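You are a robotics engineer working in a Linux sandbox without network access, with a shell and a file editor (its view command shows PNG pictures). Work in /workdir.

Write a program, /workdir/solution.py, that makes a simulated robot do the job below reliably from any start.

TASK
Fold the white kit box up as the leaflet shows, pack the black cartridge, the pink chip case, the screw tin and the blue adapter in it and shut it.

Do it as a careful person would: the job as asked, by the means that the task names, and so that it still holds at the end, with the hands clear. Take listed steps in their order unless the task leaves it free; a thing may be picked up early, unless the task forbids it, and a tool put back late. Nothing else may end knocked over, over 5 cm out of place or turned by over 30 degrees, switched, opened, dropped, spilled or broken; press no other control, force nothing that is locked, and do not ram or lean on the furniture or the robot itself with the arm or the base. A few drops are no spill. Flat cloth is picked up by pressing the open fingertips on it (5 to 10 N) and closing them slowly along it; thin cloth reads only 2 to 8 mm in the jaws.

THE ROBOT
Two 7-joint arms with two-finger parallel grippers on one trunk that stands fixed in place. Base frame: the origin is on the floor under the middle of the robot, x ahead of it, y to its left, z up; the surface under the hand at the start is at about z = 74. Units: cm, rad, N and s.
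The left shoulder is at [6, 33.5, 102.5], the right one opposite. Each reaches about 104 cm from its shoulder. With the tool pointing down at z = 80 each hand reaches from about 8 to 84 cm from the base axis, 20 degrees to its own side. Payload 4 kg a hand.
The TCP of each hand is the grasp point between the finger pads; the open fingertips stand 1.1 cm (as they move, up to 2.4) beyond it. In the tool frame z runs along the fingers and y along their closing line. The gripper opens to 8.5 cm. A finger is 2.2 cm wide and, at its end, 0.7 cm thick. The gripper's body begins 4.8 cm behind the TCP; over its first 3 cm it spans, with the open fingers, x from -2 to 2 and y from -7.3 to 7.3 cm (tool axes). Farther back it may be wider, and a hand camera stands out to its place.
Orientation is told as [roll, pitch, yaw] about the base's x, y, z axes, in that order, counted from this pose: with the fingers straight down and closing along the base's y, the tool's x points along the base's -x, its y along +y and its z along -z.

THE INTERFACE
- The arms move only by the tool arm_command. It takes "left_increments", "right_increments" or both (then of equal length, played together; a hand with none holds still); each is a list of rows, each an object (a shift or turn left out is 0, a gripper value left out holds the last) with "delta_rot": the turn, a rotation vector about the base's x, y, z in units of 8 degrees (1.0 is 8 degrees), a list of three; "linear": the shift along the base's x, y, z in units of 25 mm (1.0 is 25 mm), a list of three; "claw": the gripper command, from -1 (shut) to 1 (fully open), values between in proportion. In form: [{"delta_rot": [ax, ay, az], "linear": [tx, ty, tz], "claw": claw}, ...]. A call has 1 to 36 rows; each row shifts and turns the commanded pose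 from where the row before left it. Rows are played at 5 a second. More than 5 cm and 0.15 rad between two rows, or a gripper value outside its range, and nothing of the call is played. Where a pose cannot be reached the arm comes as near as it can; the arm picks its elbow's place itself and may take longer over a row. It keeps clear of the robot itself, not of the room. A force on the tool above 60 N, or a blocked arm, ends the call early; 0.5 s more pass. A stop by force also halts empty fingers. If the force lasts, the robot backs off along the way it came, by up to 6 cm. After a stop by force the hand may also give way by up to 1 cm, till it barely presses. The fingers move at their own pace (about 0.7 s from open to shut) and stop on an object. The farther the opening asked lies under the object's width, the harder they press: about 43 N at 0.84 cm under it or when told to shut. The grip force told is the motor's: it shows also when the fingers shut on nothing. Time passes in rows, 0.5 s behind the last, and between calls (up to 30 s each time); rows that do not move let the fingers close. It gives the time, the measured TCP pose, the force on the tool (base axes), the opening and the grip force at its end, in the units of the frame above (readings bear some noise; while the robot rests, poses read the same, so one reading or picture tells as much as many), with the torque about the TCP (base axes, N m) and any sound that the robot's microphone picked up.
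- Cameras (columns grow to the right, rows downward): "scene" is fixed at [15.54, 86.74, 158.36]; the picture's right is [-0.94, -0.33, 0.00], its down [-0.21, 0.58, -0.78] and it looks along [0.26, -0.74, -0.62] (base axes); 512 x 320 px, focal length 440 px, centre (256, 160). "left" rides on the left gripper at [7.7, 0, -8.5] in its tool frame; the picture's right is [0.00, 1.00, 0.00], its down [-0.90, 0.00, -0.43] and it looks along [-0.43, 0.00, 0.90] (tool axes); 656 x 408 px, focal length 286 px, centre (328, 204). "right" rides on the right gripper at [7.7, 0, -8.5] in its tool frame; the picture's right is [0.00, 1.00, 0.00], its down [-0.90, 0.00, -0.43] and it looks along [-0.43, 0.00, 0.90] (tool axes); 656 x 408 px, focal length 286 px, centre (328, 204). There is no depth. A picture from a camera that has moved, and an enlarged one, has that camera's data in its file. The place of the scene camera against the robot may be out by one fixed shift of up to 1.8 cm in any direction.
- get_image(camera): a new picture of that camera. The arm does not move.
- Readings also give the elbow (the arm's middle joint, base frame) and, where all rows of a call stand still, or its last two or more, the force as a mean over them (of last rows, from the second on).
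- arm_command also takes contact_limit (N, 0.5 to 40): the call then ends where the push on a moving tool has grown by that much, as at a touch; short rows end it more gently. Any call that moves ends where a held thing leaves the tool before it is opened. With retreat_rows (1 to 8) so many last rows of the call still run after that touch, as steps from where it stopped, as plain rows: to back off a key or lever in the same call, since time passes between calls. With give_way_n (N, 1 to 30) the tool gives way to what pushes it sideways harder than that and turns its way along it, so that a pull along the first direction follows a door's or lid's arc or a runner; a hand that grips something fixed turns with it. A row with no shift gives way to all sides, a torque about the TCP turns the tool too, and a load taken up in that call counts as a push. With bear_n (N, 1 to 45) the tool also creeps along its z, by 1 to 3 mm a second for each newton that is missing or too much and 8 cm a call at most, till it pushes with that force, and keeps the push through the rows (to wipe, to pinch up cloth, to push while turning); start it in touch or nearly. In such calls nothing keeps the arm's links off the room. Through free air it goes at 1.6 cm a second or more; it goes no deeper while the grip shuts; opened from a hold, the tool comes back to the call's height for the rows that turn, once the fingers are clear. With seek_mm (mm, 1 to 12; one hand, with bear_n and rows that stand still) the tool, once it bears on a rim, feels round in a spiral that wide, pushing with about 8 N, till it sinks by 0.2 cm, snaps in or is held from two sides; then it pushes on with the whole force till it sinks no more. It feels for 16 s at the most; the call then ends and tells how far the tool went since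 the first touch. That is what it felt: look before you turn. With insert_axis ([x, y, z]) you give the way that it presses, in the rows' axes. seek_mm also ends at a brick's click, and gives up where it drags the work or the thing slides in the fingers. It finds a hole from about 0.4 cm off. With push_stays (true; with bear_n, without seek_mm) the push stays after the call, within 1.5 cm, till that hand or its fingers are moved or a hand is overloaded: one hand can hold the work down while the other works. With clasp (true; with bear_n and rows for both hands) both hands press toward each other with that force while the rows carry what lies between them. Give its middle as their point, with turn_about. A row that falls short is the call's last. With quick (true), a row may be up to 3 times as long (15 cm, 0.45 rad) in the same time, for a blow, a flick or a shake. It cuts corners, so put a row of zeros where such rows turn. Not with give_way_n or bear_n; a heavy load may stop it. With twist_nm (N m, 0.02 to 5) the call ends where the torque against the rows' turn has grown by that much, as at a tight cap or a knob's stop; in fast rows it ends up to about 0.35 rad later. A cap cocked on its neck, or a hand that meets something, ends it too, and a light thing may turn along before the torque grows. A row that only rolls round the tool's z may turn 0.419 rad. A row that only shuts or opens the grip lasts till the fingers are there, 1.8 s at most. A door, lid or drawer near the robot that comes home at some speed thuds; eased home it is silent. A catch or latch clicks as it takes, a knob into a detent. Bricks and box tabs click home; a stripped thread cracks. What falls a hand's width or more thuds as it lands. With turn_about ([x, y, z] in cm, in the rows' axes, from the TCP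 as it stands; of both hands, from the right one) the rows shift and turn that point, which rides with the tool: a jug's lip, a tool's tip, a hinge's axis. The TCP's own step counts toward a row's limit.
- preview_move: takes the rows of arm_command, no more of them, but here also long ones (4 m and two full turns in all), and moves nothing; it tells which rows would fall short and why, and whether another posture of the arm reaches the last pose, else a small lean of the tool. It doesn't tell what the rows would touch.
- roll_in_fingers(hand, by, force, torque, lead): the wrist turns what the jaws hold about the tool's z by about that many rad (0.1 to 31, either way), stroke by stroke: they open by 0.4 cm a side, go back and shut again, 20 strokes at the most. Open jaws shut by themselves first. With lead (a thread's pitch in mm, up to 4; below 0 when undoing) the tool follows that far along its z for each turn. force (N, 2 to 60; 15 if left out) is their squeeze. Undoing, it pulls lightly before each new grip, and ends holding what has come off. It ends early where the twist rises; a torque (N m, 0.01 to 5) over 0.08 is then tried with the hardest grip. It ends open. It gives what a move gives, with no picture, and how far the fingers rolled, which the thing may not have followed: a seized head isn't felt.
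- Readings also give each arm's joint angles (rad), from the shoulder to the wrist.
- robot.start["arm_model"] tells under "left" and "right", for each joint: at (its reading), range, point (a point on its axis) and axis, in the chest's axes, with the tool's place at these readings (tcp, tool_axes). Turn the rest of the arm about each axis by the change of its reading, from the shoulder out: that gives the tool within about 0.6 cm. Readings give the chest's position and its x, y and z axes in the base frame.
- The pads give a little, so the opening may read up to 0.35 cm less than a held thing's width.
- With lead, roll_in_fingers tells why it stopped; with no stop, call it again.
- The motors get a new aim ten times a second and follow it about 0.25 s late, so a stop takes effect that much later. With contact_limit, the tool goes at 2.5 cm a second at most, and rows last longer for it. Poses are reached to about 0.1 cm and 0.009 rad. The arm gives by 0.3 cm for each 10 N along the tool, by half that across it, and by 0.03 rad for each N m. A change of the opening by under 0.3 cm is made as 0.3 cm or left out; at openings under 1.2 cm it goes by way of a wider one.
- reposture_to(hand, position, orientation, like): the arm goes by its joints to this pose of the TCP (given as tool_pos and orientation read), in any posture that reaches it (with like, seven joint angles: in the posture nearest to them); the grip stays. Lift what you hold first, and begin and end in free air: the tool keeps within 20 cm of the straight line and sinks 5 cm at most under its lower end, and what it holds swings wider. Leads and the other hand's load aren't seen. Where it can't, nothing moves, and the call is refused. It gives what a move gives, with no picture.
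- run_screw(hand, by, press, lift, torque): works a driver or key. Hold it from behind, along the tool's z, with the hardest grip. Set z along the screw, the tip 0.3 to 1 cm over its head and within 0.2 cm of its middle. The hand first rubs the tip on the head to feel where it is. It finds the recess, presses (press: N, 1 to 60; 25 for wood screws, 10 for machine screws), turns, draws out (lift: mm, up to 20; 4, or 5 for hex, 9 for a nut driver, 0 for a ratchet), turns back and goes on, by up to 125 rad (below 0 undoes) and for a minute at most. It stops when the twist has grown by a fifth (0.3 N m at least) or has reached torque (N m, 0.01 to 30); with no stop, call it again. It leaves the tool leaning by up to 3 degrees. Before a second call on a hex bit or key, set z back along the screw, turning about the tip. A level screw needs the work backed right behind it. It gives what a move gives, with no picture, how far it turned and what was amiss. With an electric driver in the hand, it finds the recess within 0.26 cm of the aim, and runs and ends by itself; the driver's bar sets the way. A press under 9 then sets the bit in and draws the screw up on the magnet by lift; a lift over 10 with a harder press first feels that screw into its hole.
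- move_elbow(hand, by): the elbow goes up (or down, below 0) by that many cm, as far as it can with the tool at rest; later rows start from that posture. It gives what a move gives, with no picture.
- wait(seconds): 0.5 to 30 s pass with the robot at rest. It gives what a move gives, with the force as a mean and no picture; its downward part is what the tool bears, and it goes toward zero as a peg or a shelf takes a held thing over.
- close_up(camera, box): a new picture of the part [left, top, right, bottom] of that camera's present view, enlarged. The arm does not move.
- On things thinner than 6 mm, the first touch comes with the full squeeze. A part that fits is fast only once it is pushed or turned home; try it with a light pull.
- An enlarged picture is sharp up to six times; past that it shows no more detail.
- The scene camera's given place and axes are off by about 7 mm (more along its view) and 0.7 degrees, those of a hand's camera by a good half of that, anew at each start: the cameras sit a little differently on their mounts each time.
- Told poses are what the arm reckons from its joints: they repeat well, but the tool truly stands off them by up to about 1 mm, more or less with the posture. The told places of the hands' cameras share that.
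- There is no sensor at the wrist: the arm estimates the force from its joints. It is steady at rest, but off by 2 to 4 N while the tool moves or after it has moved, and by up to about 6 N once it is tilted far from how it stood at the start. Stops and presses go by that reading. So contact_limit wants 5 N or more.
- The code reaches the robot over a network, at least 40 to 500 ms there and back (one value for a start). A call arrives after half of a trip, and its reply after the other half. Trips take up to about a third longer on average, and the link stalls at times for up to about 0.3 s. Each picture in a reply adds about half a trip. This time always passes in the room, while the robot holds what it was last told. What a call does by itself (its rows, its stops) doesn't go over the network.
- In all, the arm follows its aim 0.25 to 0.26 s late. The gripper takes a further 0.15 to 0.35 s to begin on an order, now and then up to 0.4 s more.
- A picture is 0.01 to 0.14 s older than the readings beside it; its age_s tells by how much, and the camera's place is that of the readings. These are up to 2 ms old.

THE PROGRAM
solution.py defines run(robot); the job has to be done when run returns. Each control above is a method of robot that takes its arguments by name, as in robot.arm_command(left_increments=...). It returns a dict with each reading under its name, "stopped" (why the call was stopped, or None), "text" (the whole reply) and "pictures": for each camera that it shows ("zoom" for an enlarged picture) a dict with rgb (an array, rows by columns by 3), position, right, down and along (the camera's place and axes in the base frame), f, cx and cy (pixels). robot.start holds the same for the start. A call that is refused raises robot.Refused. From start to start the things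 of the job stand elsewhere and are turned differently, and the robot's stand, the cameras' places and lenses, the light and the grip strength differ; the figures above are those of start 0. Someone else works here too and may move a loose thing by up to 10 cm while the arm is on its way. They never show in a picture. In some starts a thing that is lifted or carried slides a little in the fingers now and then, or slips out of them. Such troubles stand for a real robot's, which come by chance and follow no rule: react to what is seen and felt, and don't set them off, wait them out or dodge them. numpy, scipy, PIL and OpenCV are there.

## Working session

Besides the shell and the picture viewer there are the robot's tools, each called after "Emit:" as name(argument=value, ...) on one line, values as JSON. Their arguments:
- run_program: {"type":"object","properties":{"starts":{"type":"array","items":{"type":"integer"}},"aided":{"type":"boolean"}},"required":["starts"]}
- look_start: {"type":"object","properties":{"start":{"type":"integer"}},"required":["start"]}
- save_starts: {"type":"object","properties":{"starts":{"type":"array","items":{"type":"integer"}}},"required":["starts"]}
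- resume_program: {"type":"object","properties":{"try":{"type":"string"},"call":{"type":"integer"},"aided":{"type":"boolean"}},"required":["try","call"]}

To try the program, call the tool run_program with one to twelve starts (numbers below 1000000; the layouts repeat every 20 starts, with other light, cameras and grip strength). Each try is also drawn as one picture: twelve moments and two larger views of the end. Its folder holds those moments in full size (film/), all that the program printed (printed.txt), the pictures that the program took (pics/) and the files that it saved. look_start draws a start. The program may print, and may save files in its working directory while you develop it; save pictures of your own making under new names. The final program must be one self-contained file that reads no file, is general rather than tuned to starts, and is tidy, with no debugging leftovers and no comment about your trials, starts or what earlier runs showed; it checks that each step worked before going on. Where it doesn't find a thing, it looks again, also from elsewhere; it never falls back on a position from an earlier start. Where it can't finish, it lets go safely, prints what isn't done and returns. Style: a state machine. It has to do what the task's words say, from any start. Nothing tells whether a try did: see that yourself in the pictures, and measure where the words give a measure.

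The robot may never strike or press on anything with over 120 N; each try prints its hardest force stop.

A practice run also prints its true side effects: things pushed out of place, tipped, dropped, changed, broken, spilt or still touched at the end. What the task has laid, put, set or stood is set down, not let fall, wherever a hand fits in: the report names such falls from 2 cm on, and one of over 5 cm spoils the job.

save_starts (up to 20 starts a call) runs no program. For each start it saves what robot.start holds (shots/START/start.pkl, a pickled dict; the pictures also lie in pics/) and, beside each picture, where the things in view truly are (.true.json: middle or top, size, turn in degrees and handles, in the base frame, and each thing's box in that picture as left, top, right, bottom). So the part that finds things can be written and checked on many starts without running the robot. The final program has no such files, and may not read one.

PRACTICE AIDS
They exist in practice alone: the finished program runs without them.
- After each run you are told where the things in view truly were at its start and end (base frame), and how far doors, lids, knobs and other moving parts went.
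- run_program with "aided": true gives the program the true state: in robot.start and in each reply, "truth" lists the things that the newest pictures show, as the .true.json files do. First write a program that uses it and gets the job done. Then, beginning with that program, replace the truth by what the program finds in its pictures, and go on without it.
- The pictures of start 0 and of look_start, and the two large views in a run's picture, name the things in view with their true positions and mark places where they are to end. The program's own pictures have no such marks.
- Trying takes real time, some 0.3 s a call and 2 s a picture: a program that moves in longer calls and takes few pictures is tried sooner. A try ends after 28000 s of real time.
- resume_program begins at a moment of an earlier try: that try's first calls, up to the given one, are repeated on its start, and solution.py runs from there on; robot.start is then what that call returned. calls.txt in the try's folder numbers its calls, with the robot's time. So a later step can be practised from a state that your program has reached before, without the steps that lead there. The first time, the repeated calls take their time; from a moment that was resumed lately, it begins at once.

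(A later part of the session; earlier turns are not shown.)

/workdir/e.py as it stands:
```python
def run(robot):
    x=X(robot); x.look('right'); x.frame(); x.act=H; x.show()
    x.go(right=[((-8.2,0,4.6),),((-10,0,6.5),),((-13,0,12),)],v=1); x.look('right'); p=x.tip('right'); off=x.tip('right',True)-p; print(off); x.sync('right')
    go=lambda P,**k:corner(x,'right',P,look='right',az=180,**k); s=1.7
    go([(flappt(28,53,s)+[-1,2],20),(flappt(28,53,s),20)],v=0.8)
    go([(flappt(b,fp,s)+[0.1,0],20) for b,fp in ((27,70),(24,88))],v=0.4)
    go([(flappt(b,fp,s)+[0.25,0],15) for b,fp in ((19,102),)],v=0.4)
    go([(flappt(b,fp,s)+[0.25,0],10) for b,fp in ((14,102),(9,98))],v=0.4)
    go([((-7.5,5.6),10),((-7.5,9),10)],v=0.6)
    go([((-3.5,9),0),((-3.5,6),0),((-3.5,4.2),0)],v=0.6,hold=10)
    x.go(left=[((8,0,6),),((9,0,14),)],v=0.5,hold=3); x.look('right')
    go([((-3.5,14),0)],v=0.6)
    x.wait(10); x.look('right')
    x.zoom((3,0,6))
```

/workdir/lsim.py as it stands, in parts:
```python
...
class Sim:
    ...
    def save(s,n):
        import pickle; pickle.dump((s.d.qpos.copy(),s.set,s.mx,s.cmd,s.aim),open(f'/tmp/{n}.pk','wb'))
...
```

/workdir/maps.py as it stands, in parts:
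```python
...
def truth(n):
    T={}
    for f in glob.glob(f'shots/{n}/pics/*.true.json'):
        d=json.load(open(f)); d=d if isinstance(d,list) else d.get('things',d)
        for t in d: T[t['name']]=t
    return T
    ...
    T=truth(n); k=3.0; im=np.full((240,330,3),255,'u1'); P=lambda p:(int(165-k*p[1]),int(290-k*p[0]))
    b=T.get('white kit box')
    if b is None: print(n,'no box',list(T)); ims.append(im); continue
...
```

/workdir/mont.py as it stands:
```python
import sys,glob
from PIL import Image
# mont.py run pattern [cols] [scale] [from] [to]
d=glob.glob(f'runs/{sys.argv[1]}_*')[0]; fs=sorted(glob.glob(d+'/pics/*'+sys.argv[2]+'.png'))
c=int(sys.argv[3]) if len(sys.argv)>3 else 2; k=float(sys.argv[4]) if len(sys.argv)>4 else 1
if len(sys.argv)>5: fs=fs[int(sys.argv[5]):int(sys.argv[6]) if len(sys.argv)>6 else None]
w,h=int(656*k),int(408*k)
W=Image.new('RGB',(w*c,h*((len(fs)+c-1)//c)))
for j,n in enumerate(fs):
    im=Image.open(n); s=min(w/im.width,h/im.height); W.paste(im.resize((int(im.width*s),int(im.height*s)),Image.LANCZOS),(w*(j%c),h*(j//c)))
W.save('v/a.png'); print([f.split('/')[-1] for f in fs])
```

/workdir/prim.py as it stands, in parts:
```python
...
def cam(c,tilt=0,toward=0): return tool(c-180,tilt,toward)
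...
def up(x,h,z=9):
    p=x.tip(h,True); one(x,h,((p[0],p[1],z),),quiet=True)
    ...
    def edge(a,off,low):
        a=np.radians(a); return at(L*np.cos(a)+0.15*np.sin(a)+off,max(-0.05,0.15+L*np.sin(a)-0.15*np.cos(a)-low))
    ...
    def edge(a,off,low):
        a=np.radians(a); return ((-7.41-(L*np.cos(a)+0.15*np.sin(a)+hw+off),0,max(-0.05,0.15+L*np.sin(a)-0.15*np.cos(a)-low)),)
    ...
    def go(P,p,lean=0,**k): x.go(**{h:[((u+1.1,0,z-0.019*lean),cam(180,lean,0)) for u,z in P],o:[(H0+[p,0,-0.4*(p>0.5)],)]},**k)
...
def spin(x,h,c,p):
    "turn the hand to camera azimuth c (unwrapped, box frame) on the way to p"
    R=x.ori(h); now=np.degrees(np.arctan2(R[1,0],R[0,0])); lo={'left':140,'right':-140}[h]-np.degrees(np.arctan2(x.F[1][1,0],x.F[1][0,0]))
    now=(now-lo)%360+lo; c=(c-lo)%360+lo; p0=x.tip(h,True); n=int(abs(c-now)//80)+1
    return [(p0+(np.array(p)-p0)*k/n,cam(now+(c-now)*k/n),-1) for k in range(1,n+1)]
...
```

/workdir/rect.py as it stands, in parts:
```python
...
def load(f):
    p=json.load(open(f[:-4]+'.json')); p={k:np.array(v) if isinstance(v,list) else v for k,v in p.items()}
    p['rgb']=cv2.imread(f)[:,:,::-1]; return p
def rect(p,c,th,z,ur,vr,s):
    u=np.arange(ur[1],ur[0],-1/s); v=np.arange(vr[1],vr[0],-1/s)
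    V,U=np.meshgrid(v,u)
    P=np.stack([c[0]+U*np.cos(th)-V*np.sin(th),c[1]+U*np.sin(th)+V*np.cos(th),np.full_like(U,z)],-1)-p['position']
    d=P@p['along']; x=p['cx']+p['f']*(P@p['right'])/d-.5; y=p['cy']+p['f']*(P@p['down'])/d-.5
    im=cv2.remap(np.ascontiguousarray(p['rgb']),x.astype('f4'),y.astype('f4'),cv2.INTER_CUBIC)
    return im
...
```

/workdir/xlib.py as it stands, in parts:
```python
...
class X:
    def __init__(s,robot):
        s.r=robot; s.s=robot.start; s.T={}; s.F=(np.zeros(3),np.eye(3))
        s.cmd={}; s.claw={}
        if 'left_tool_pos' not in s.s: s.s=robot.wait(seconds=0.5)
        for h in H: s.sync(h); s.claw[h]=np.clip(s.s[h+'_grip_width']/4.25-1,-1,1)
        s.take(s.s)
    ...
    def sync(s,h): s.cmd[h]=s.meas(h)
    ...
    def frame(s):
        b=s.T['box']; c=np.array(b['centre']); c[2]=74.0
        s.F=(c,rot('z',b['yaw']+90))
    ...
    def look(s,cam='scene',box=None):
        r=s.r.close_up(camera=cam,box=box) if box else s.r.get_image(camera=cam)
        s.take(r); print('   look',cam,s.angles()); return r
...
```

```bash
cd /workdir
cp e.py e_tuck.py; python3 mont.py 035 zoom 1 1.2 -1
```

```text
['213_zoom.png']
```

View /workdir/runs/035_start2/film.png

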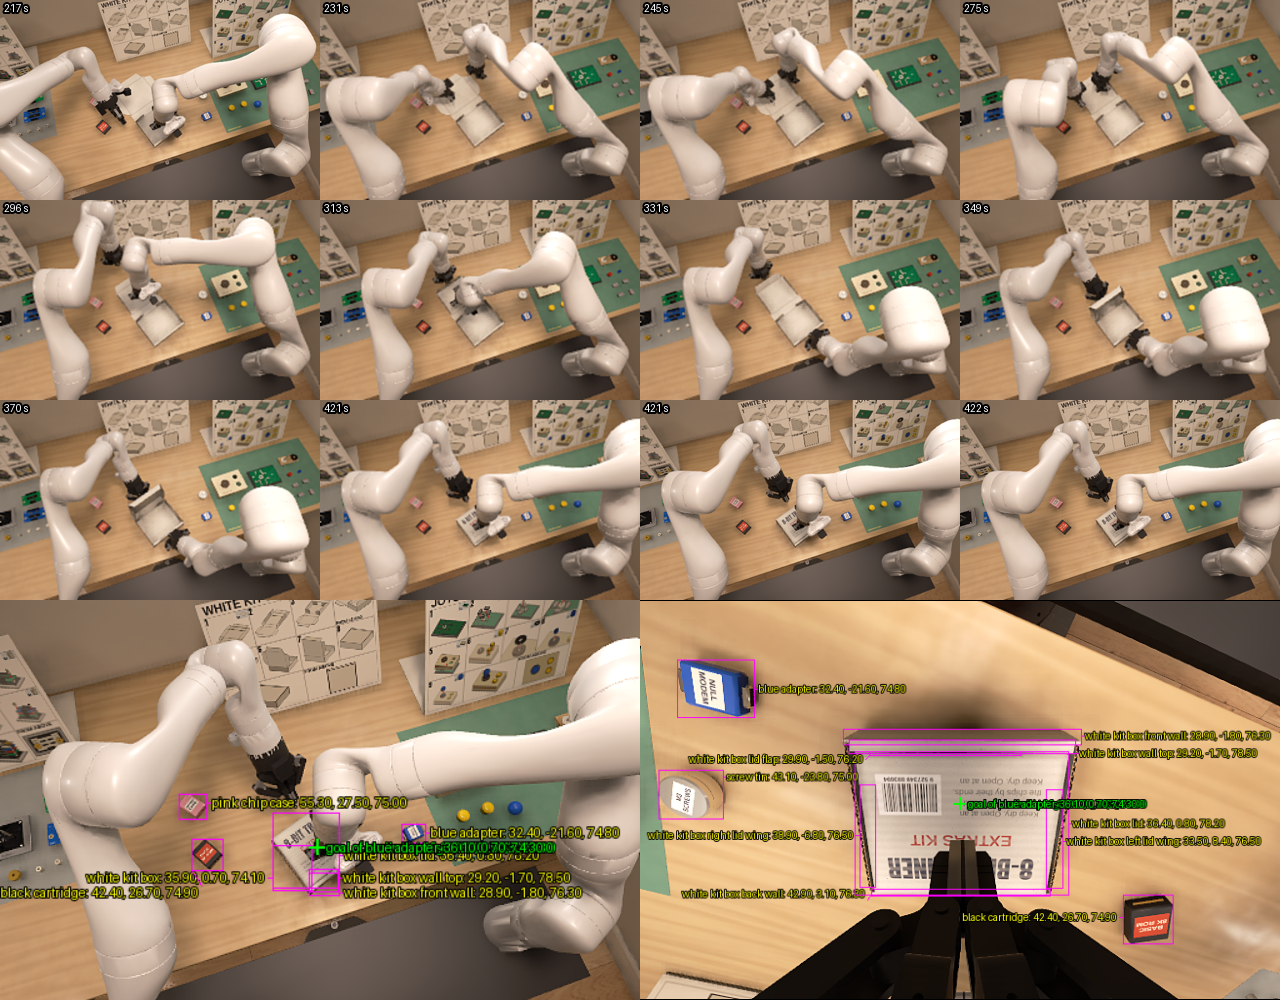

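```bash
cd /workdir; python3 - <<'EOF'
from PIL import Image
W=Image.new('RGB',(328*5,204*8))
for n in range(20):
    for j,c in enumerate(('left','right')):
        im=Image.open(f'shots/{n}/pics/000_{c}.png').resize((328,204),Image.LANCZOS)
        W.paste(im,(328*(n%5),204*(2*(n//5)+j)))
W.save('v/a.png')
EOF
ls shots/0/pics; cat shots/0/pics/000_left.json; ls runs/034_start2/pics | tail -40 | grep png | tr '\n' ' '
```

```text
000_left.json
000_left.png
000_left.true.json
000_right.json
000_right.png
000_right.true.json
000_scene.json
000_scene.png
000_scene.true.json
{"position": [44.53, 15.3, 109.84], "right": [-0.0007, 1.0, 0.0017], "down": [0.9034, -0.0001, 0.4288], "along": [0.4288, 0.0018, -0.9034], "f": 285.7, "cx": 328.0, "cy": 204.0, "age_s": 0.099}110_scene.png 111_scene.png 159_right.png 161_right.png 163_right.png 165_right.png 167_right.png 170_right.png 172_right.png 174_right.png 176_right.png 178_right.png 181_right.png 183_right.png 185_right.png 187_right.png 188_scene.png 189_zoom.png 
```

View /workdir/v/a.png

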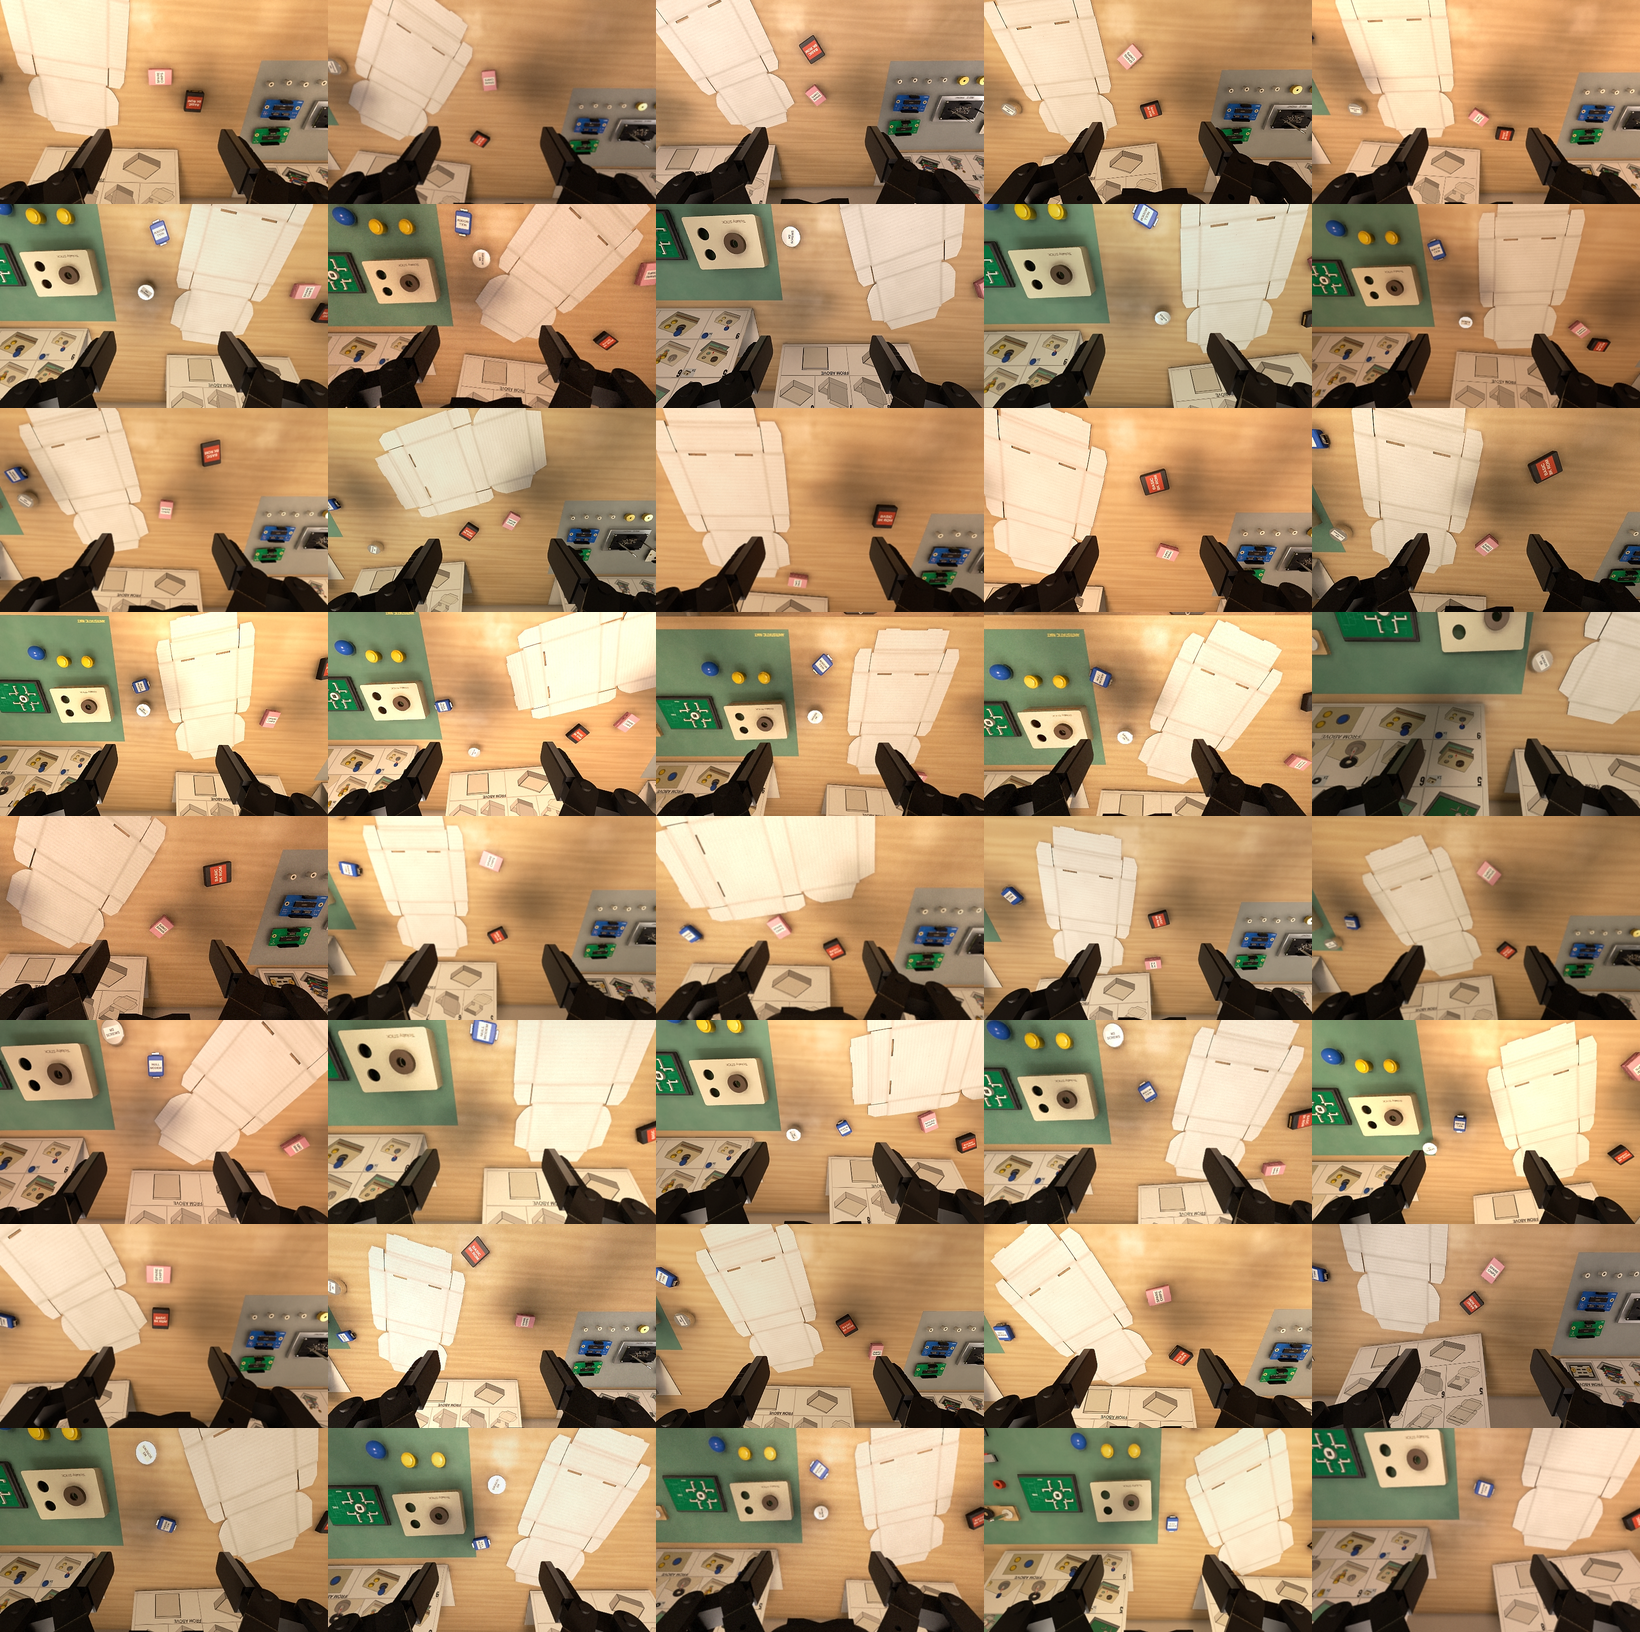

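```bash
cd /workdir; cat > v/top.py <<'EOF'
import sys; sys.path.insert(0,'.')
from rect import *; from maps import truth
import pickle
ims=[]
for n in range(20):
    T=truth(n); b=T['white kit box']; s=pickle.load(open(f'shots/{n}/start.pkl','rb'))
    print(n,b['centre'],b['foot_top_z'],s['chest position'],[round(v) for v in s['left_tool_pos']],[round(v) for v in s['right_tool_pos']],np.round(s['left_orientation'],1),np.round(s['right_orientation'],1))
    k=2.8; A=[]
    for c in ('left','right'):
        p=load(f'shots/{n}/pics/000_{c}.png'); A.append(rect(p,(0,0),0,b['foot_top_z'][0],(10,100),(-58,58),k))
    S=rect(load(f'shots/{n}/pics/000_scene.png'),(0,0),0,b['foot_top_z'][0],(10,100),(-58,58),k)
    w=A[0].shape[1]; m=int(w/2-k*b['centre'][1]); im=np.hstack([A[0][:,:m],A[1][:,m:]]); im=np.where((im.max(2)<50)[...,None],S,im); im=np.ascontiguousarray(im)
    for x in (20,40,60,80): cv2.line(im,(0,int((100-x)*k)),(w,int((100-x)*k)),(0,0,255))
    cv2.putText(im,str(n),(2,16),0,.6,(255,255,0),2); ims.append(im)
cv2.imwrite('v/a.png',np.vstack([np.hstack(ims[i:i+5]) for i in range(0,20,5)])[:,:,::-1])
EOF
python3 v/top.py
```

```text
0 [43.8, -5.9, 74.1] [74.0, 74.3] [-0.0, -0.02, 102.48] [52, 15, 101] [49, -23, 103] [0. 0. 0.] [ 0. -0.  0.]
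1 [48.1, 2.3, 74.1] [74.0, 74.3] [-0.01, -0.01, 102.47] [49, 24, 106] [52, -16, 102] [0. 0. 0.] [0. 0. 0.]
2 [40.0, 1.7, 74.1] [74.0, 74.3] [-0.0, 0.01, 102.47] [46, 28, 106] [52, -17, 103] [ 0. -0. -0.] [0. 0. 0.]
3 [46.3, -1.2, 74.1] [74.0, 74.3] [-0.01, -0.0, 102.49] [49, 23, 104] [50, -21, 101] [0. 0. 0.] [0. 0. 0.]
4 [44.4, 4.5, 74.1] [74.0, 74.3] [0.01, -0.02, 102.49] [49, 24, 106] [45, -9, 106] [0. 0. 0.] [0. 0. 0.]
5 [42.6, -6.8, 74.1] [74.0, 74.3] [0.0, -0.0, 102.48] [44, 14, 106] [42, -19, 107] [0. 0. 0.] [ 0. -0.  0.]
6 [41.1, 6.1, 74.2] [74.0, 74.3] [0.01, 0.0, 102.48] [41, 21, 108] [43, -16, 106] [0. 0. 0.] [0. 0. 0.]
7 [53.7, -4.5, 74.1] [74.0, 74.3] [-0.01, -0.0, 102.47] [52, 16, 98] [48, -25, 104] [ 0. -0.  0.] [ 0. -0.  0.]
8 [53.6, -8.6, 74.1] [74.0, 74.3] [-0.01, -0.0, 102.49] [52, 16, 98] [48, -25, 100] [ 0. -0.  0.] [0. 0. 0.]
9 [37.9, -13.0, 74.1] [74.0, 74.3] [-0.0, -0.0, 102.46] [38, 1, 98] [56, -49, 99] [0. 0. 0.] [0. 0. 0.]
10 [44.5, -4.0, 74.1] [74.0, 74.3] [0.0, 0.0, 102.48] [53, 12, 100] [48, -25, 100] [0. 0. 0.] [0. 0. 0.]
11 [41.9, -1.6, 74.1] [74.0, 74.3] [-0.01, -0.0, 102.48] [42, 19, 108] [51, -19, 98] [0. 0. 0.] [0. 0. 0.]
12 [45.1, 3.5, 74.2] [74.0, 74.3] [0.01, 0.01, 102.47] [50, 21, 98] [50, -21, 104] [0. 0. 0.] [ 0. -0.  0.]
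13 [49.2, -6.2, 74.2] [74.0, 74.3] [0.01, -0.01, 102.5] [45, 11, 105] [47, -27, 102] [-0.  0.  0.] [0. 0. 0.]
14 [51.9, -6.9, 74.1] [74.0, 74.3] [-0.01, 0.01, 102.49] [45, 9, 106] [48, -25, 102] [ 0. -0. -0.] [0. 0. 0.]
15 [41.4, -2.5, 74.1] [74.0, 74.3] [-0.0, -0.02, 102.49] [50, 22, 101] [50, -21, 101] [-0.  0.  0.] [ 0.  0. -0.]
16 [48.2, -5.9, 74.1] [74.0, 74.3] [0.02, 0.0, 102.49] [43, 17, 107] [46, -29, 102] [0. 0. 0.] [ 0. -0.  0.]
17 [44.6, -3.1, 74.2] [74.0, 74.3] [0.02, -0.01, 102.49] [44, 13, 106] [47, -27, 107] [0. 0. 0.] [0. 0. 0.]
18 [49.4, -14.6, 74.1] [74.0, 74.3] [0.0, -0.02, 102.48] [46, 6, 101] [48, -41, 106] [0. 0. 0.] [ 0. -0.  0.]
19 [39.9, -13.1, 74.1] [74.0, 74.3] [-0.0, 0.0, 102.48] [54, 7, 108] [53, -38, 103] [0. 0. 0.] [ 0. -0.  0.]
```

View /workdir/v/a.png

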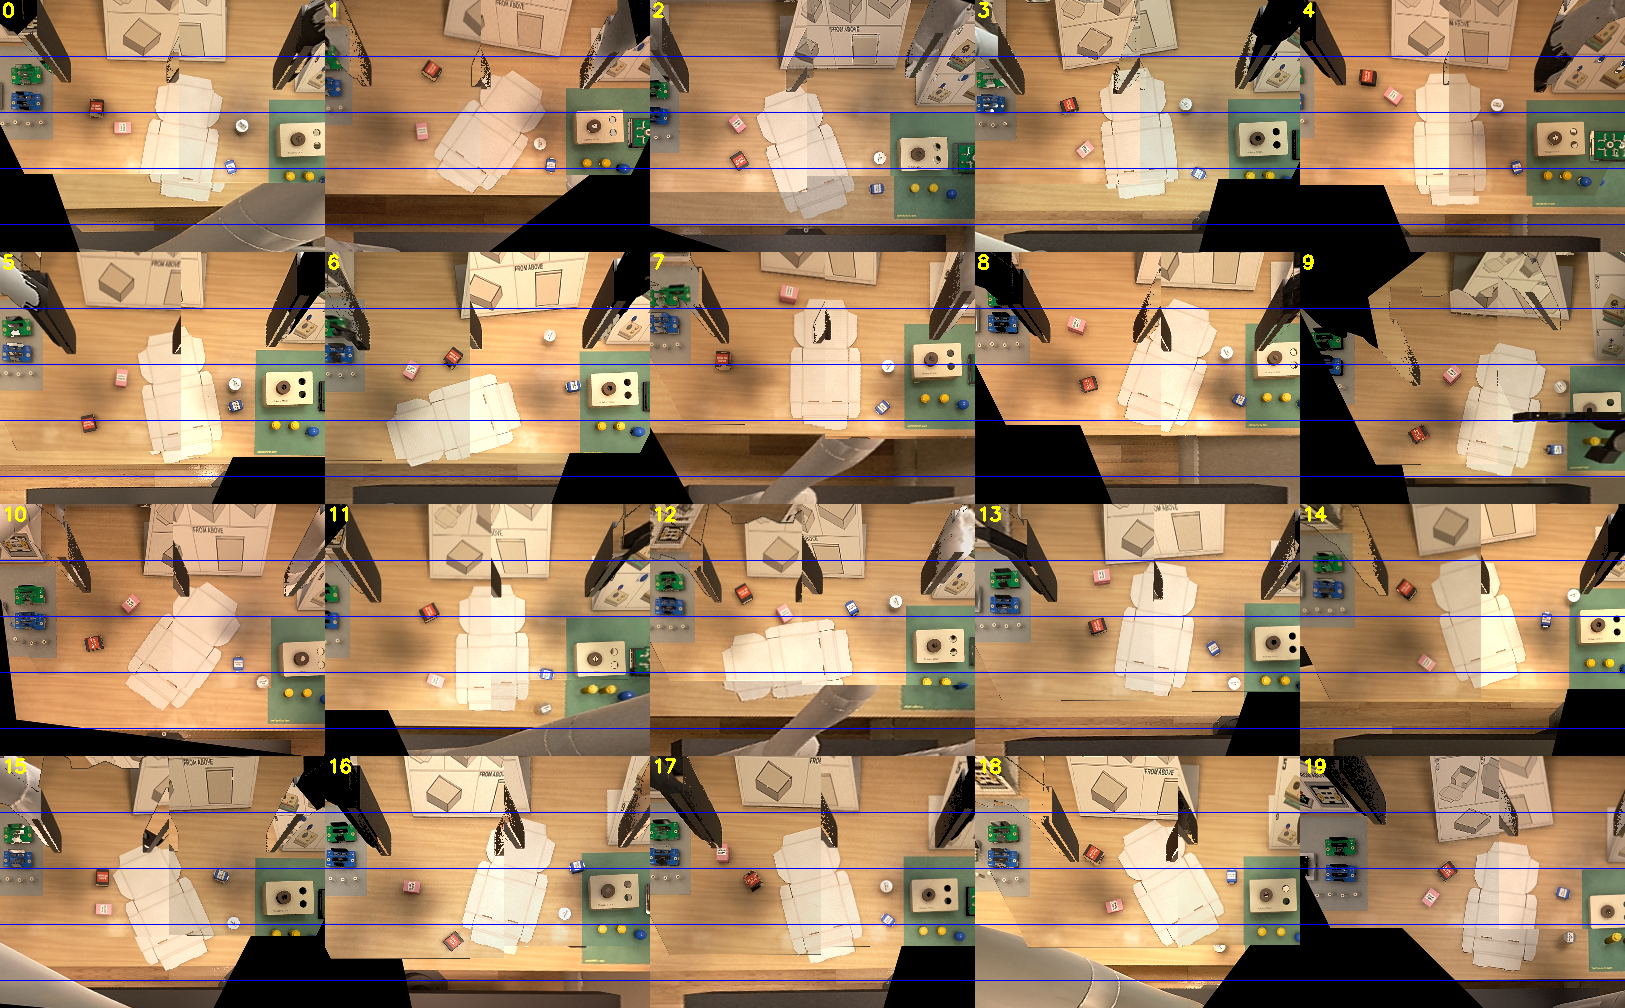

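```bash
cd /workdir
cat > e.py <<'EOF'
def run(robot):
    x=X(robot); x.look(); x.frame()
    for q in H: up(x,q,13); x.sync(q)
    J=lambda h:print('   j',np.degrees(x.s[h+'_joint angles']).round(),x.s[h+'_elbow'])
    x.go(left=((10,30,16),),right=spin(x,'right',90,(-7.06,0,12)),w=0.14); J('right')
    x.go(right=[(None,None,-0.1),((-7.06,0,1.5),None,-0.1)],hold=2)
    x.go(right=(None,None,-0.8),hold=6); print(x.s['right_grip_force'])
    x.go(right=[((0,-4,1.5),cam(90+10)),((3,-8,1.5),cam(90+20))],v=1,w=0.04,hold=2); x.look()
    x.go(right=(None,None,-0.1),hold=6); up(x,'right',14); x.look(); x.frame()
    x.F=(np.array([0,0,74.]),np.eye(3))
    x.go(right=spin(x,'right',180,(30,-8,14)),w=0.14); J('right')
    r=robot.preview_move(right_increments=[{'delta_rot':[0,0,20/8]}]*5); print(r)
    r=robot.preview_move(right_increments=[{'linear':[4,0,0]}]*6,left_increments=[{'linear':[0,0,0]}]*6); print(r['text'])
    r=robot.preview_move(right_increments=[{'linear':[0,2,0]}]*6,left_increments=[{'linear':[-1,-2,0]}]*6); print(r['text'])
    for c in (200,220,240,260,280,200): x.go(right=(None,cam(c)),w=0.14); J('right'); print(np.degrees(x.s['right_orientation']))
    x.go(right=((85,-8,14),),v=4); J('right')
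    x.go(right=((40,-8,14),),v=4); J('right')
EOF
./mk e.py
```

```text
(no output)
```

Emit:
resume_program(try="027_start2", call=112, aided=true)

```text
start 2: the program ran to its end; ended at 366 s after 23 calls; force stops 0; side effects: none; picture: runs/036_start2/film.png
truly, at the start (base frame, cm): white kit box middle [40.0, 1.7, 74.1], turned -70.0 degrees; black cartridge middle [42.4, 26.7, 74.9], turned -58.0 degrees; white kit box inside top [40.1, 1.7, 74.3], turned -70.0 degrees; pink chip case middle [55.3, 27.5, 75.0], turned -51.0 degrees; screw tin middle [43.1, -23.8, 75.0], turned 172.0 degrees; blue adapter middle [32.4, -21.6, 74.8], turned 5.0 degrees; white kit box right side middle [43.6, -8.5, 74.1], turned to 0.0 degrees (shut 90.0, open 0.0); white kit box right back ear middle [52.6, -5.3, 74.1], turned to 0.0 degrees (shut 90.0, open 0.0); white kit box right front ear middle [34.4, -11.8, 74.1], turned to -0.0 degrees (shut 90.0, open 0.0); joystick cover middle [44.5, -38.0, 76.3], turned -88.0 degrees; white kit box right lid wing middle [61.1, -1.2, 74.1], turned to 0.0 degrees (shut 90.0, open 0.0); white kit box left back ear middle [45.3, 15.0, 74.1], turned to 0.0 degrees (shut 90.0, open 0.0); white kit box left lid wing middle [54.5, 17.3, 74.1], turned to 0.0 degrees (shut 90.0, open 0.0); white kit box back wall middle [49.0, 4.9, 74.1], turned to -0.0 degrees (shut 90.0, open 0.0); white kit box left side middle [36.3, 11.9, 74.1], turned to 0.0 degrees (shut 90.0, open 0.0); fire button middle [32.5, -34.5, 75.4], turned -90.0 degrees
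truly, at the end (base frame, cm): white kit box middle [46.9, -1.2, 74.1], turned -50.0 degrees; black cartridge middle [42.4, 26.7, 74.9], turned -58.0 degrees; white kit box inside top [47.1, -1.1, 74.3], turned -50.0 degrees; pink chip case middle [55.3, 27.5, 75.0], turned -51.0 degrees; screw tin middle [43.1, -23.8, 75.0], turned 172.0 degrees; blue adapter middle [32.4, -21.6, 74.8], turned 5.0 degrees; white kit box wall top middle [41.5, -5.8, 78.5], turned to 88.0 degrees (shut 90.0, open 0.0); white kit box front wall middle [41.2, -6.0, 76.3], turned to 89.3 degrees (shut 90.0, open 0.0); white kit box left side middle [41.4, 5.4, 76.3], turned to 90.2 degrees (shut 90.0, open 0.0); white kit box right side middle [52.5, -7.8, 76.3], turned to 90.1 degrees (shut 90.0, open 0.0); white kit box left back ear middle [48.6, 8.3, 76.3], turned to 82.3 degrees (shut 90.0, open 0.0); white kit box left lid wing middle [56.0, 17.4, 75.8], turned to 84.4 degrees (shut 90.0, open 0.0); fire button middle [32.5, -34.5, 75.4], turned -90.0 degrees; white kit box right back ear middle [56.6, -1.2, 76.3], turned to 81.1 degrees (shut 90.0, open 0.0); white kit box back wall middle [54.3, 5.0, 74.1], turned to 0.0 degrees (shut 90.0, open 0.0); fire button middle [32.5, -40.9, 75.4], turned -90.0 degrees
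truly, parts that move: white kit box right side turns from 90 (shut) to 0 (open) degrees: 0 at the start, 0 to 90.1 on the way, 90.1 at the end; white kit box right back ear turns from 90 (shut) to 0 (open) degrees: 0 at the start, 0 to 81.1 on the way, 81.1 at the end; white kit box right front ear turns from 90 (shut) to 0 (open) degrees: -0 at the start, -0 to -0 on the way, -0 at the end; white kit box right lid wing turns from 90 (shut) to 0 (open) degrees: 0 at the start, 0 to 85.7 on the way, 85.7 at the end; white kit box left back ear turns from 90 (shut) to 0 (open) degrees: 0 at the start, 0 to 82.3 on the way, 82.3 at the end; white kit box left lid wing turns from 90 (shut) to 0 (open) degrees: 0 at the start, 0 to 84.4 on the way, 84.4 at the end; white kit box back wall turns from 90 (shut) to 0 (open) degrees: -0 at the start, -0 to 0.2 on the way, 0 at the end; white kit box left side turns from 90 (shut) to 0 (open) degrees: 0 at the start, 0 to 90.2 on the way, 90.2 at the end
 right side', 'centre': [52.5, -7.8, 76.3], 'moves': 'turns', 'axis': [-0.77, -0.64, 0.0], 'pivot': [52.5, -7.8, 74.1], 'now': 90.1, 'shut_open': [90.0, 0.0]}, {'name': 'white kit box left back ear', 'centre': [48.6, 8.3, 76.3], 'handles': [[49.9, 7.1, 75.4]], 'moves': 'turns', 'axis': [0.0, 0.0, -1.0], 'pivot': [46.8, 10.0, 76.4], 'now': 82.3, 'shut_open': [90.0, 0.0]}, {'name': 'fire button', 'centre': [32.5, -34.5, 75.4], 'size': [2.9, 2.9, 2.8], 'yaw': -90.0, 'tilt': 0, 'foot_top_z': [74.0, 76.8]}, {'name': 'white kit box left lid wing', 'centre': [56.0, 17.4, 75.8], 'handles': [[56.7, 18.1, 76.8]], 'moves': 'turns', 'axis': [0.77, 0.64, 0.0], 'pivot': [55.9, 17.1, 74.1], 'now': 84.4, 'shut_open': [90.0, 0.0]}, {'name': 'white kit box right back ear', 'centre': [56.6, -1.2,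 76.3], 'handles': [[55.7, 0.4, 75.9]], 'moves': 'turns', 'axis': [0.0, 0.0, 1.0], 'pivot': [57.9, -3.3, 76.4], 'now': 81.1, 'shut_open': [90.0, 0.0]}, {'name': 'white kit box back wall', 'centre': [54.3, 5.0, 74.1], 'moves': 'turns', 'axis': [0.64, -0.77, 0.0], 'pivot': [52.6, 3.6, 74.1], 'now': 0.0, 'shut_open': [90.0, 0.0]}, {'name': 'joystick cover', 'centre': [44.5, -38.0, 76.3], 'size': [15.2, 10.6, 4.7], 'yaw': -88.0, 'tilt': 0, 'foot_top_z': [74.0, 78.7]}], 'pictures': {}}
right hand would fall short: row 5, 6 (row 5: joint 4 at its end (1 is at the shoulder); short by 7.3 cm and 0.0 rad; no clear posture reaches the last pose from here)
every row is in reach
#13 R[30.0 -7.9 14.0|-0 0 0] 
   j [  8.  24. -49. 116.  23.  50. 130.] [22.49, -31.41, 141.18]
[ 0.4  0.  20. ]
#14 R[30.0 -8.0 14.0|0 -0 1] 
   j [  5.  26. -55. 116.  27.  52. 146.] [23.9, -32.28, 140.6]
[ 0.17 -0.17 40.28]
#15 R[29.9 -7.9 14.0|-0 0 0] 
   j [  2.  28. -60. 116.  30.  54. 162.] [25.49, -33.02, 139.79]
[ 0.11  0.   60.28]
#16 R[30.0 -8.0 14.1|1 -1 1] 
   j [ -4.  38. -75. 115.  42.  61. 169.] [31.1, -35.79, 136.19]
[ 0.06 -0.11 80.27]
#17 R[30.0 -8.0 14.0|-0 1 1] 
   j [ -6.  52. -90. 115.  54.  75. 176.] [38.4, -37.5, 128.99]
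[  0.29  -0.17 100.27]
#18 R[30.0 -8.0 14.0|-0 -1 1] 
   j [ -4.  37. -74. 115.  42.  61. 110.] [30.7, -35.68, 136.39]
[ 0.23  0.11 20.11]
  ! ['right hand out of reach, approached as far as the arm can: row 11 (row 11: joint 7 at its end (1 is at the shoulder); short by 0.9 cm and 0.0 rad)']
#19 R[72.3 -8.0 14.0|-0 -0 2] 
   j [ 18.  74. -56.   7.  55. 102. 176.] [44.59, -20.99, 114.4]
#20 R[27.3 -8.1 14.0|-1 1 0] 
   j [ -2.  33. -74. 119.  39.  57. 108.] [28.5, -34.8, 138.01]
```

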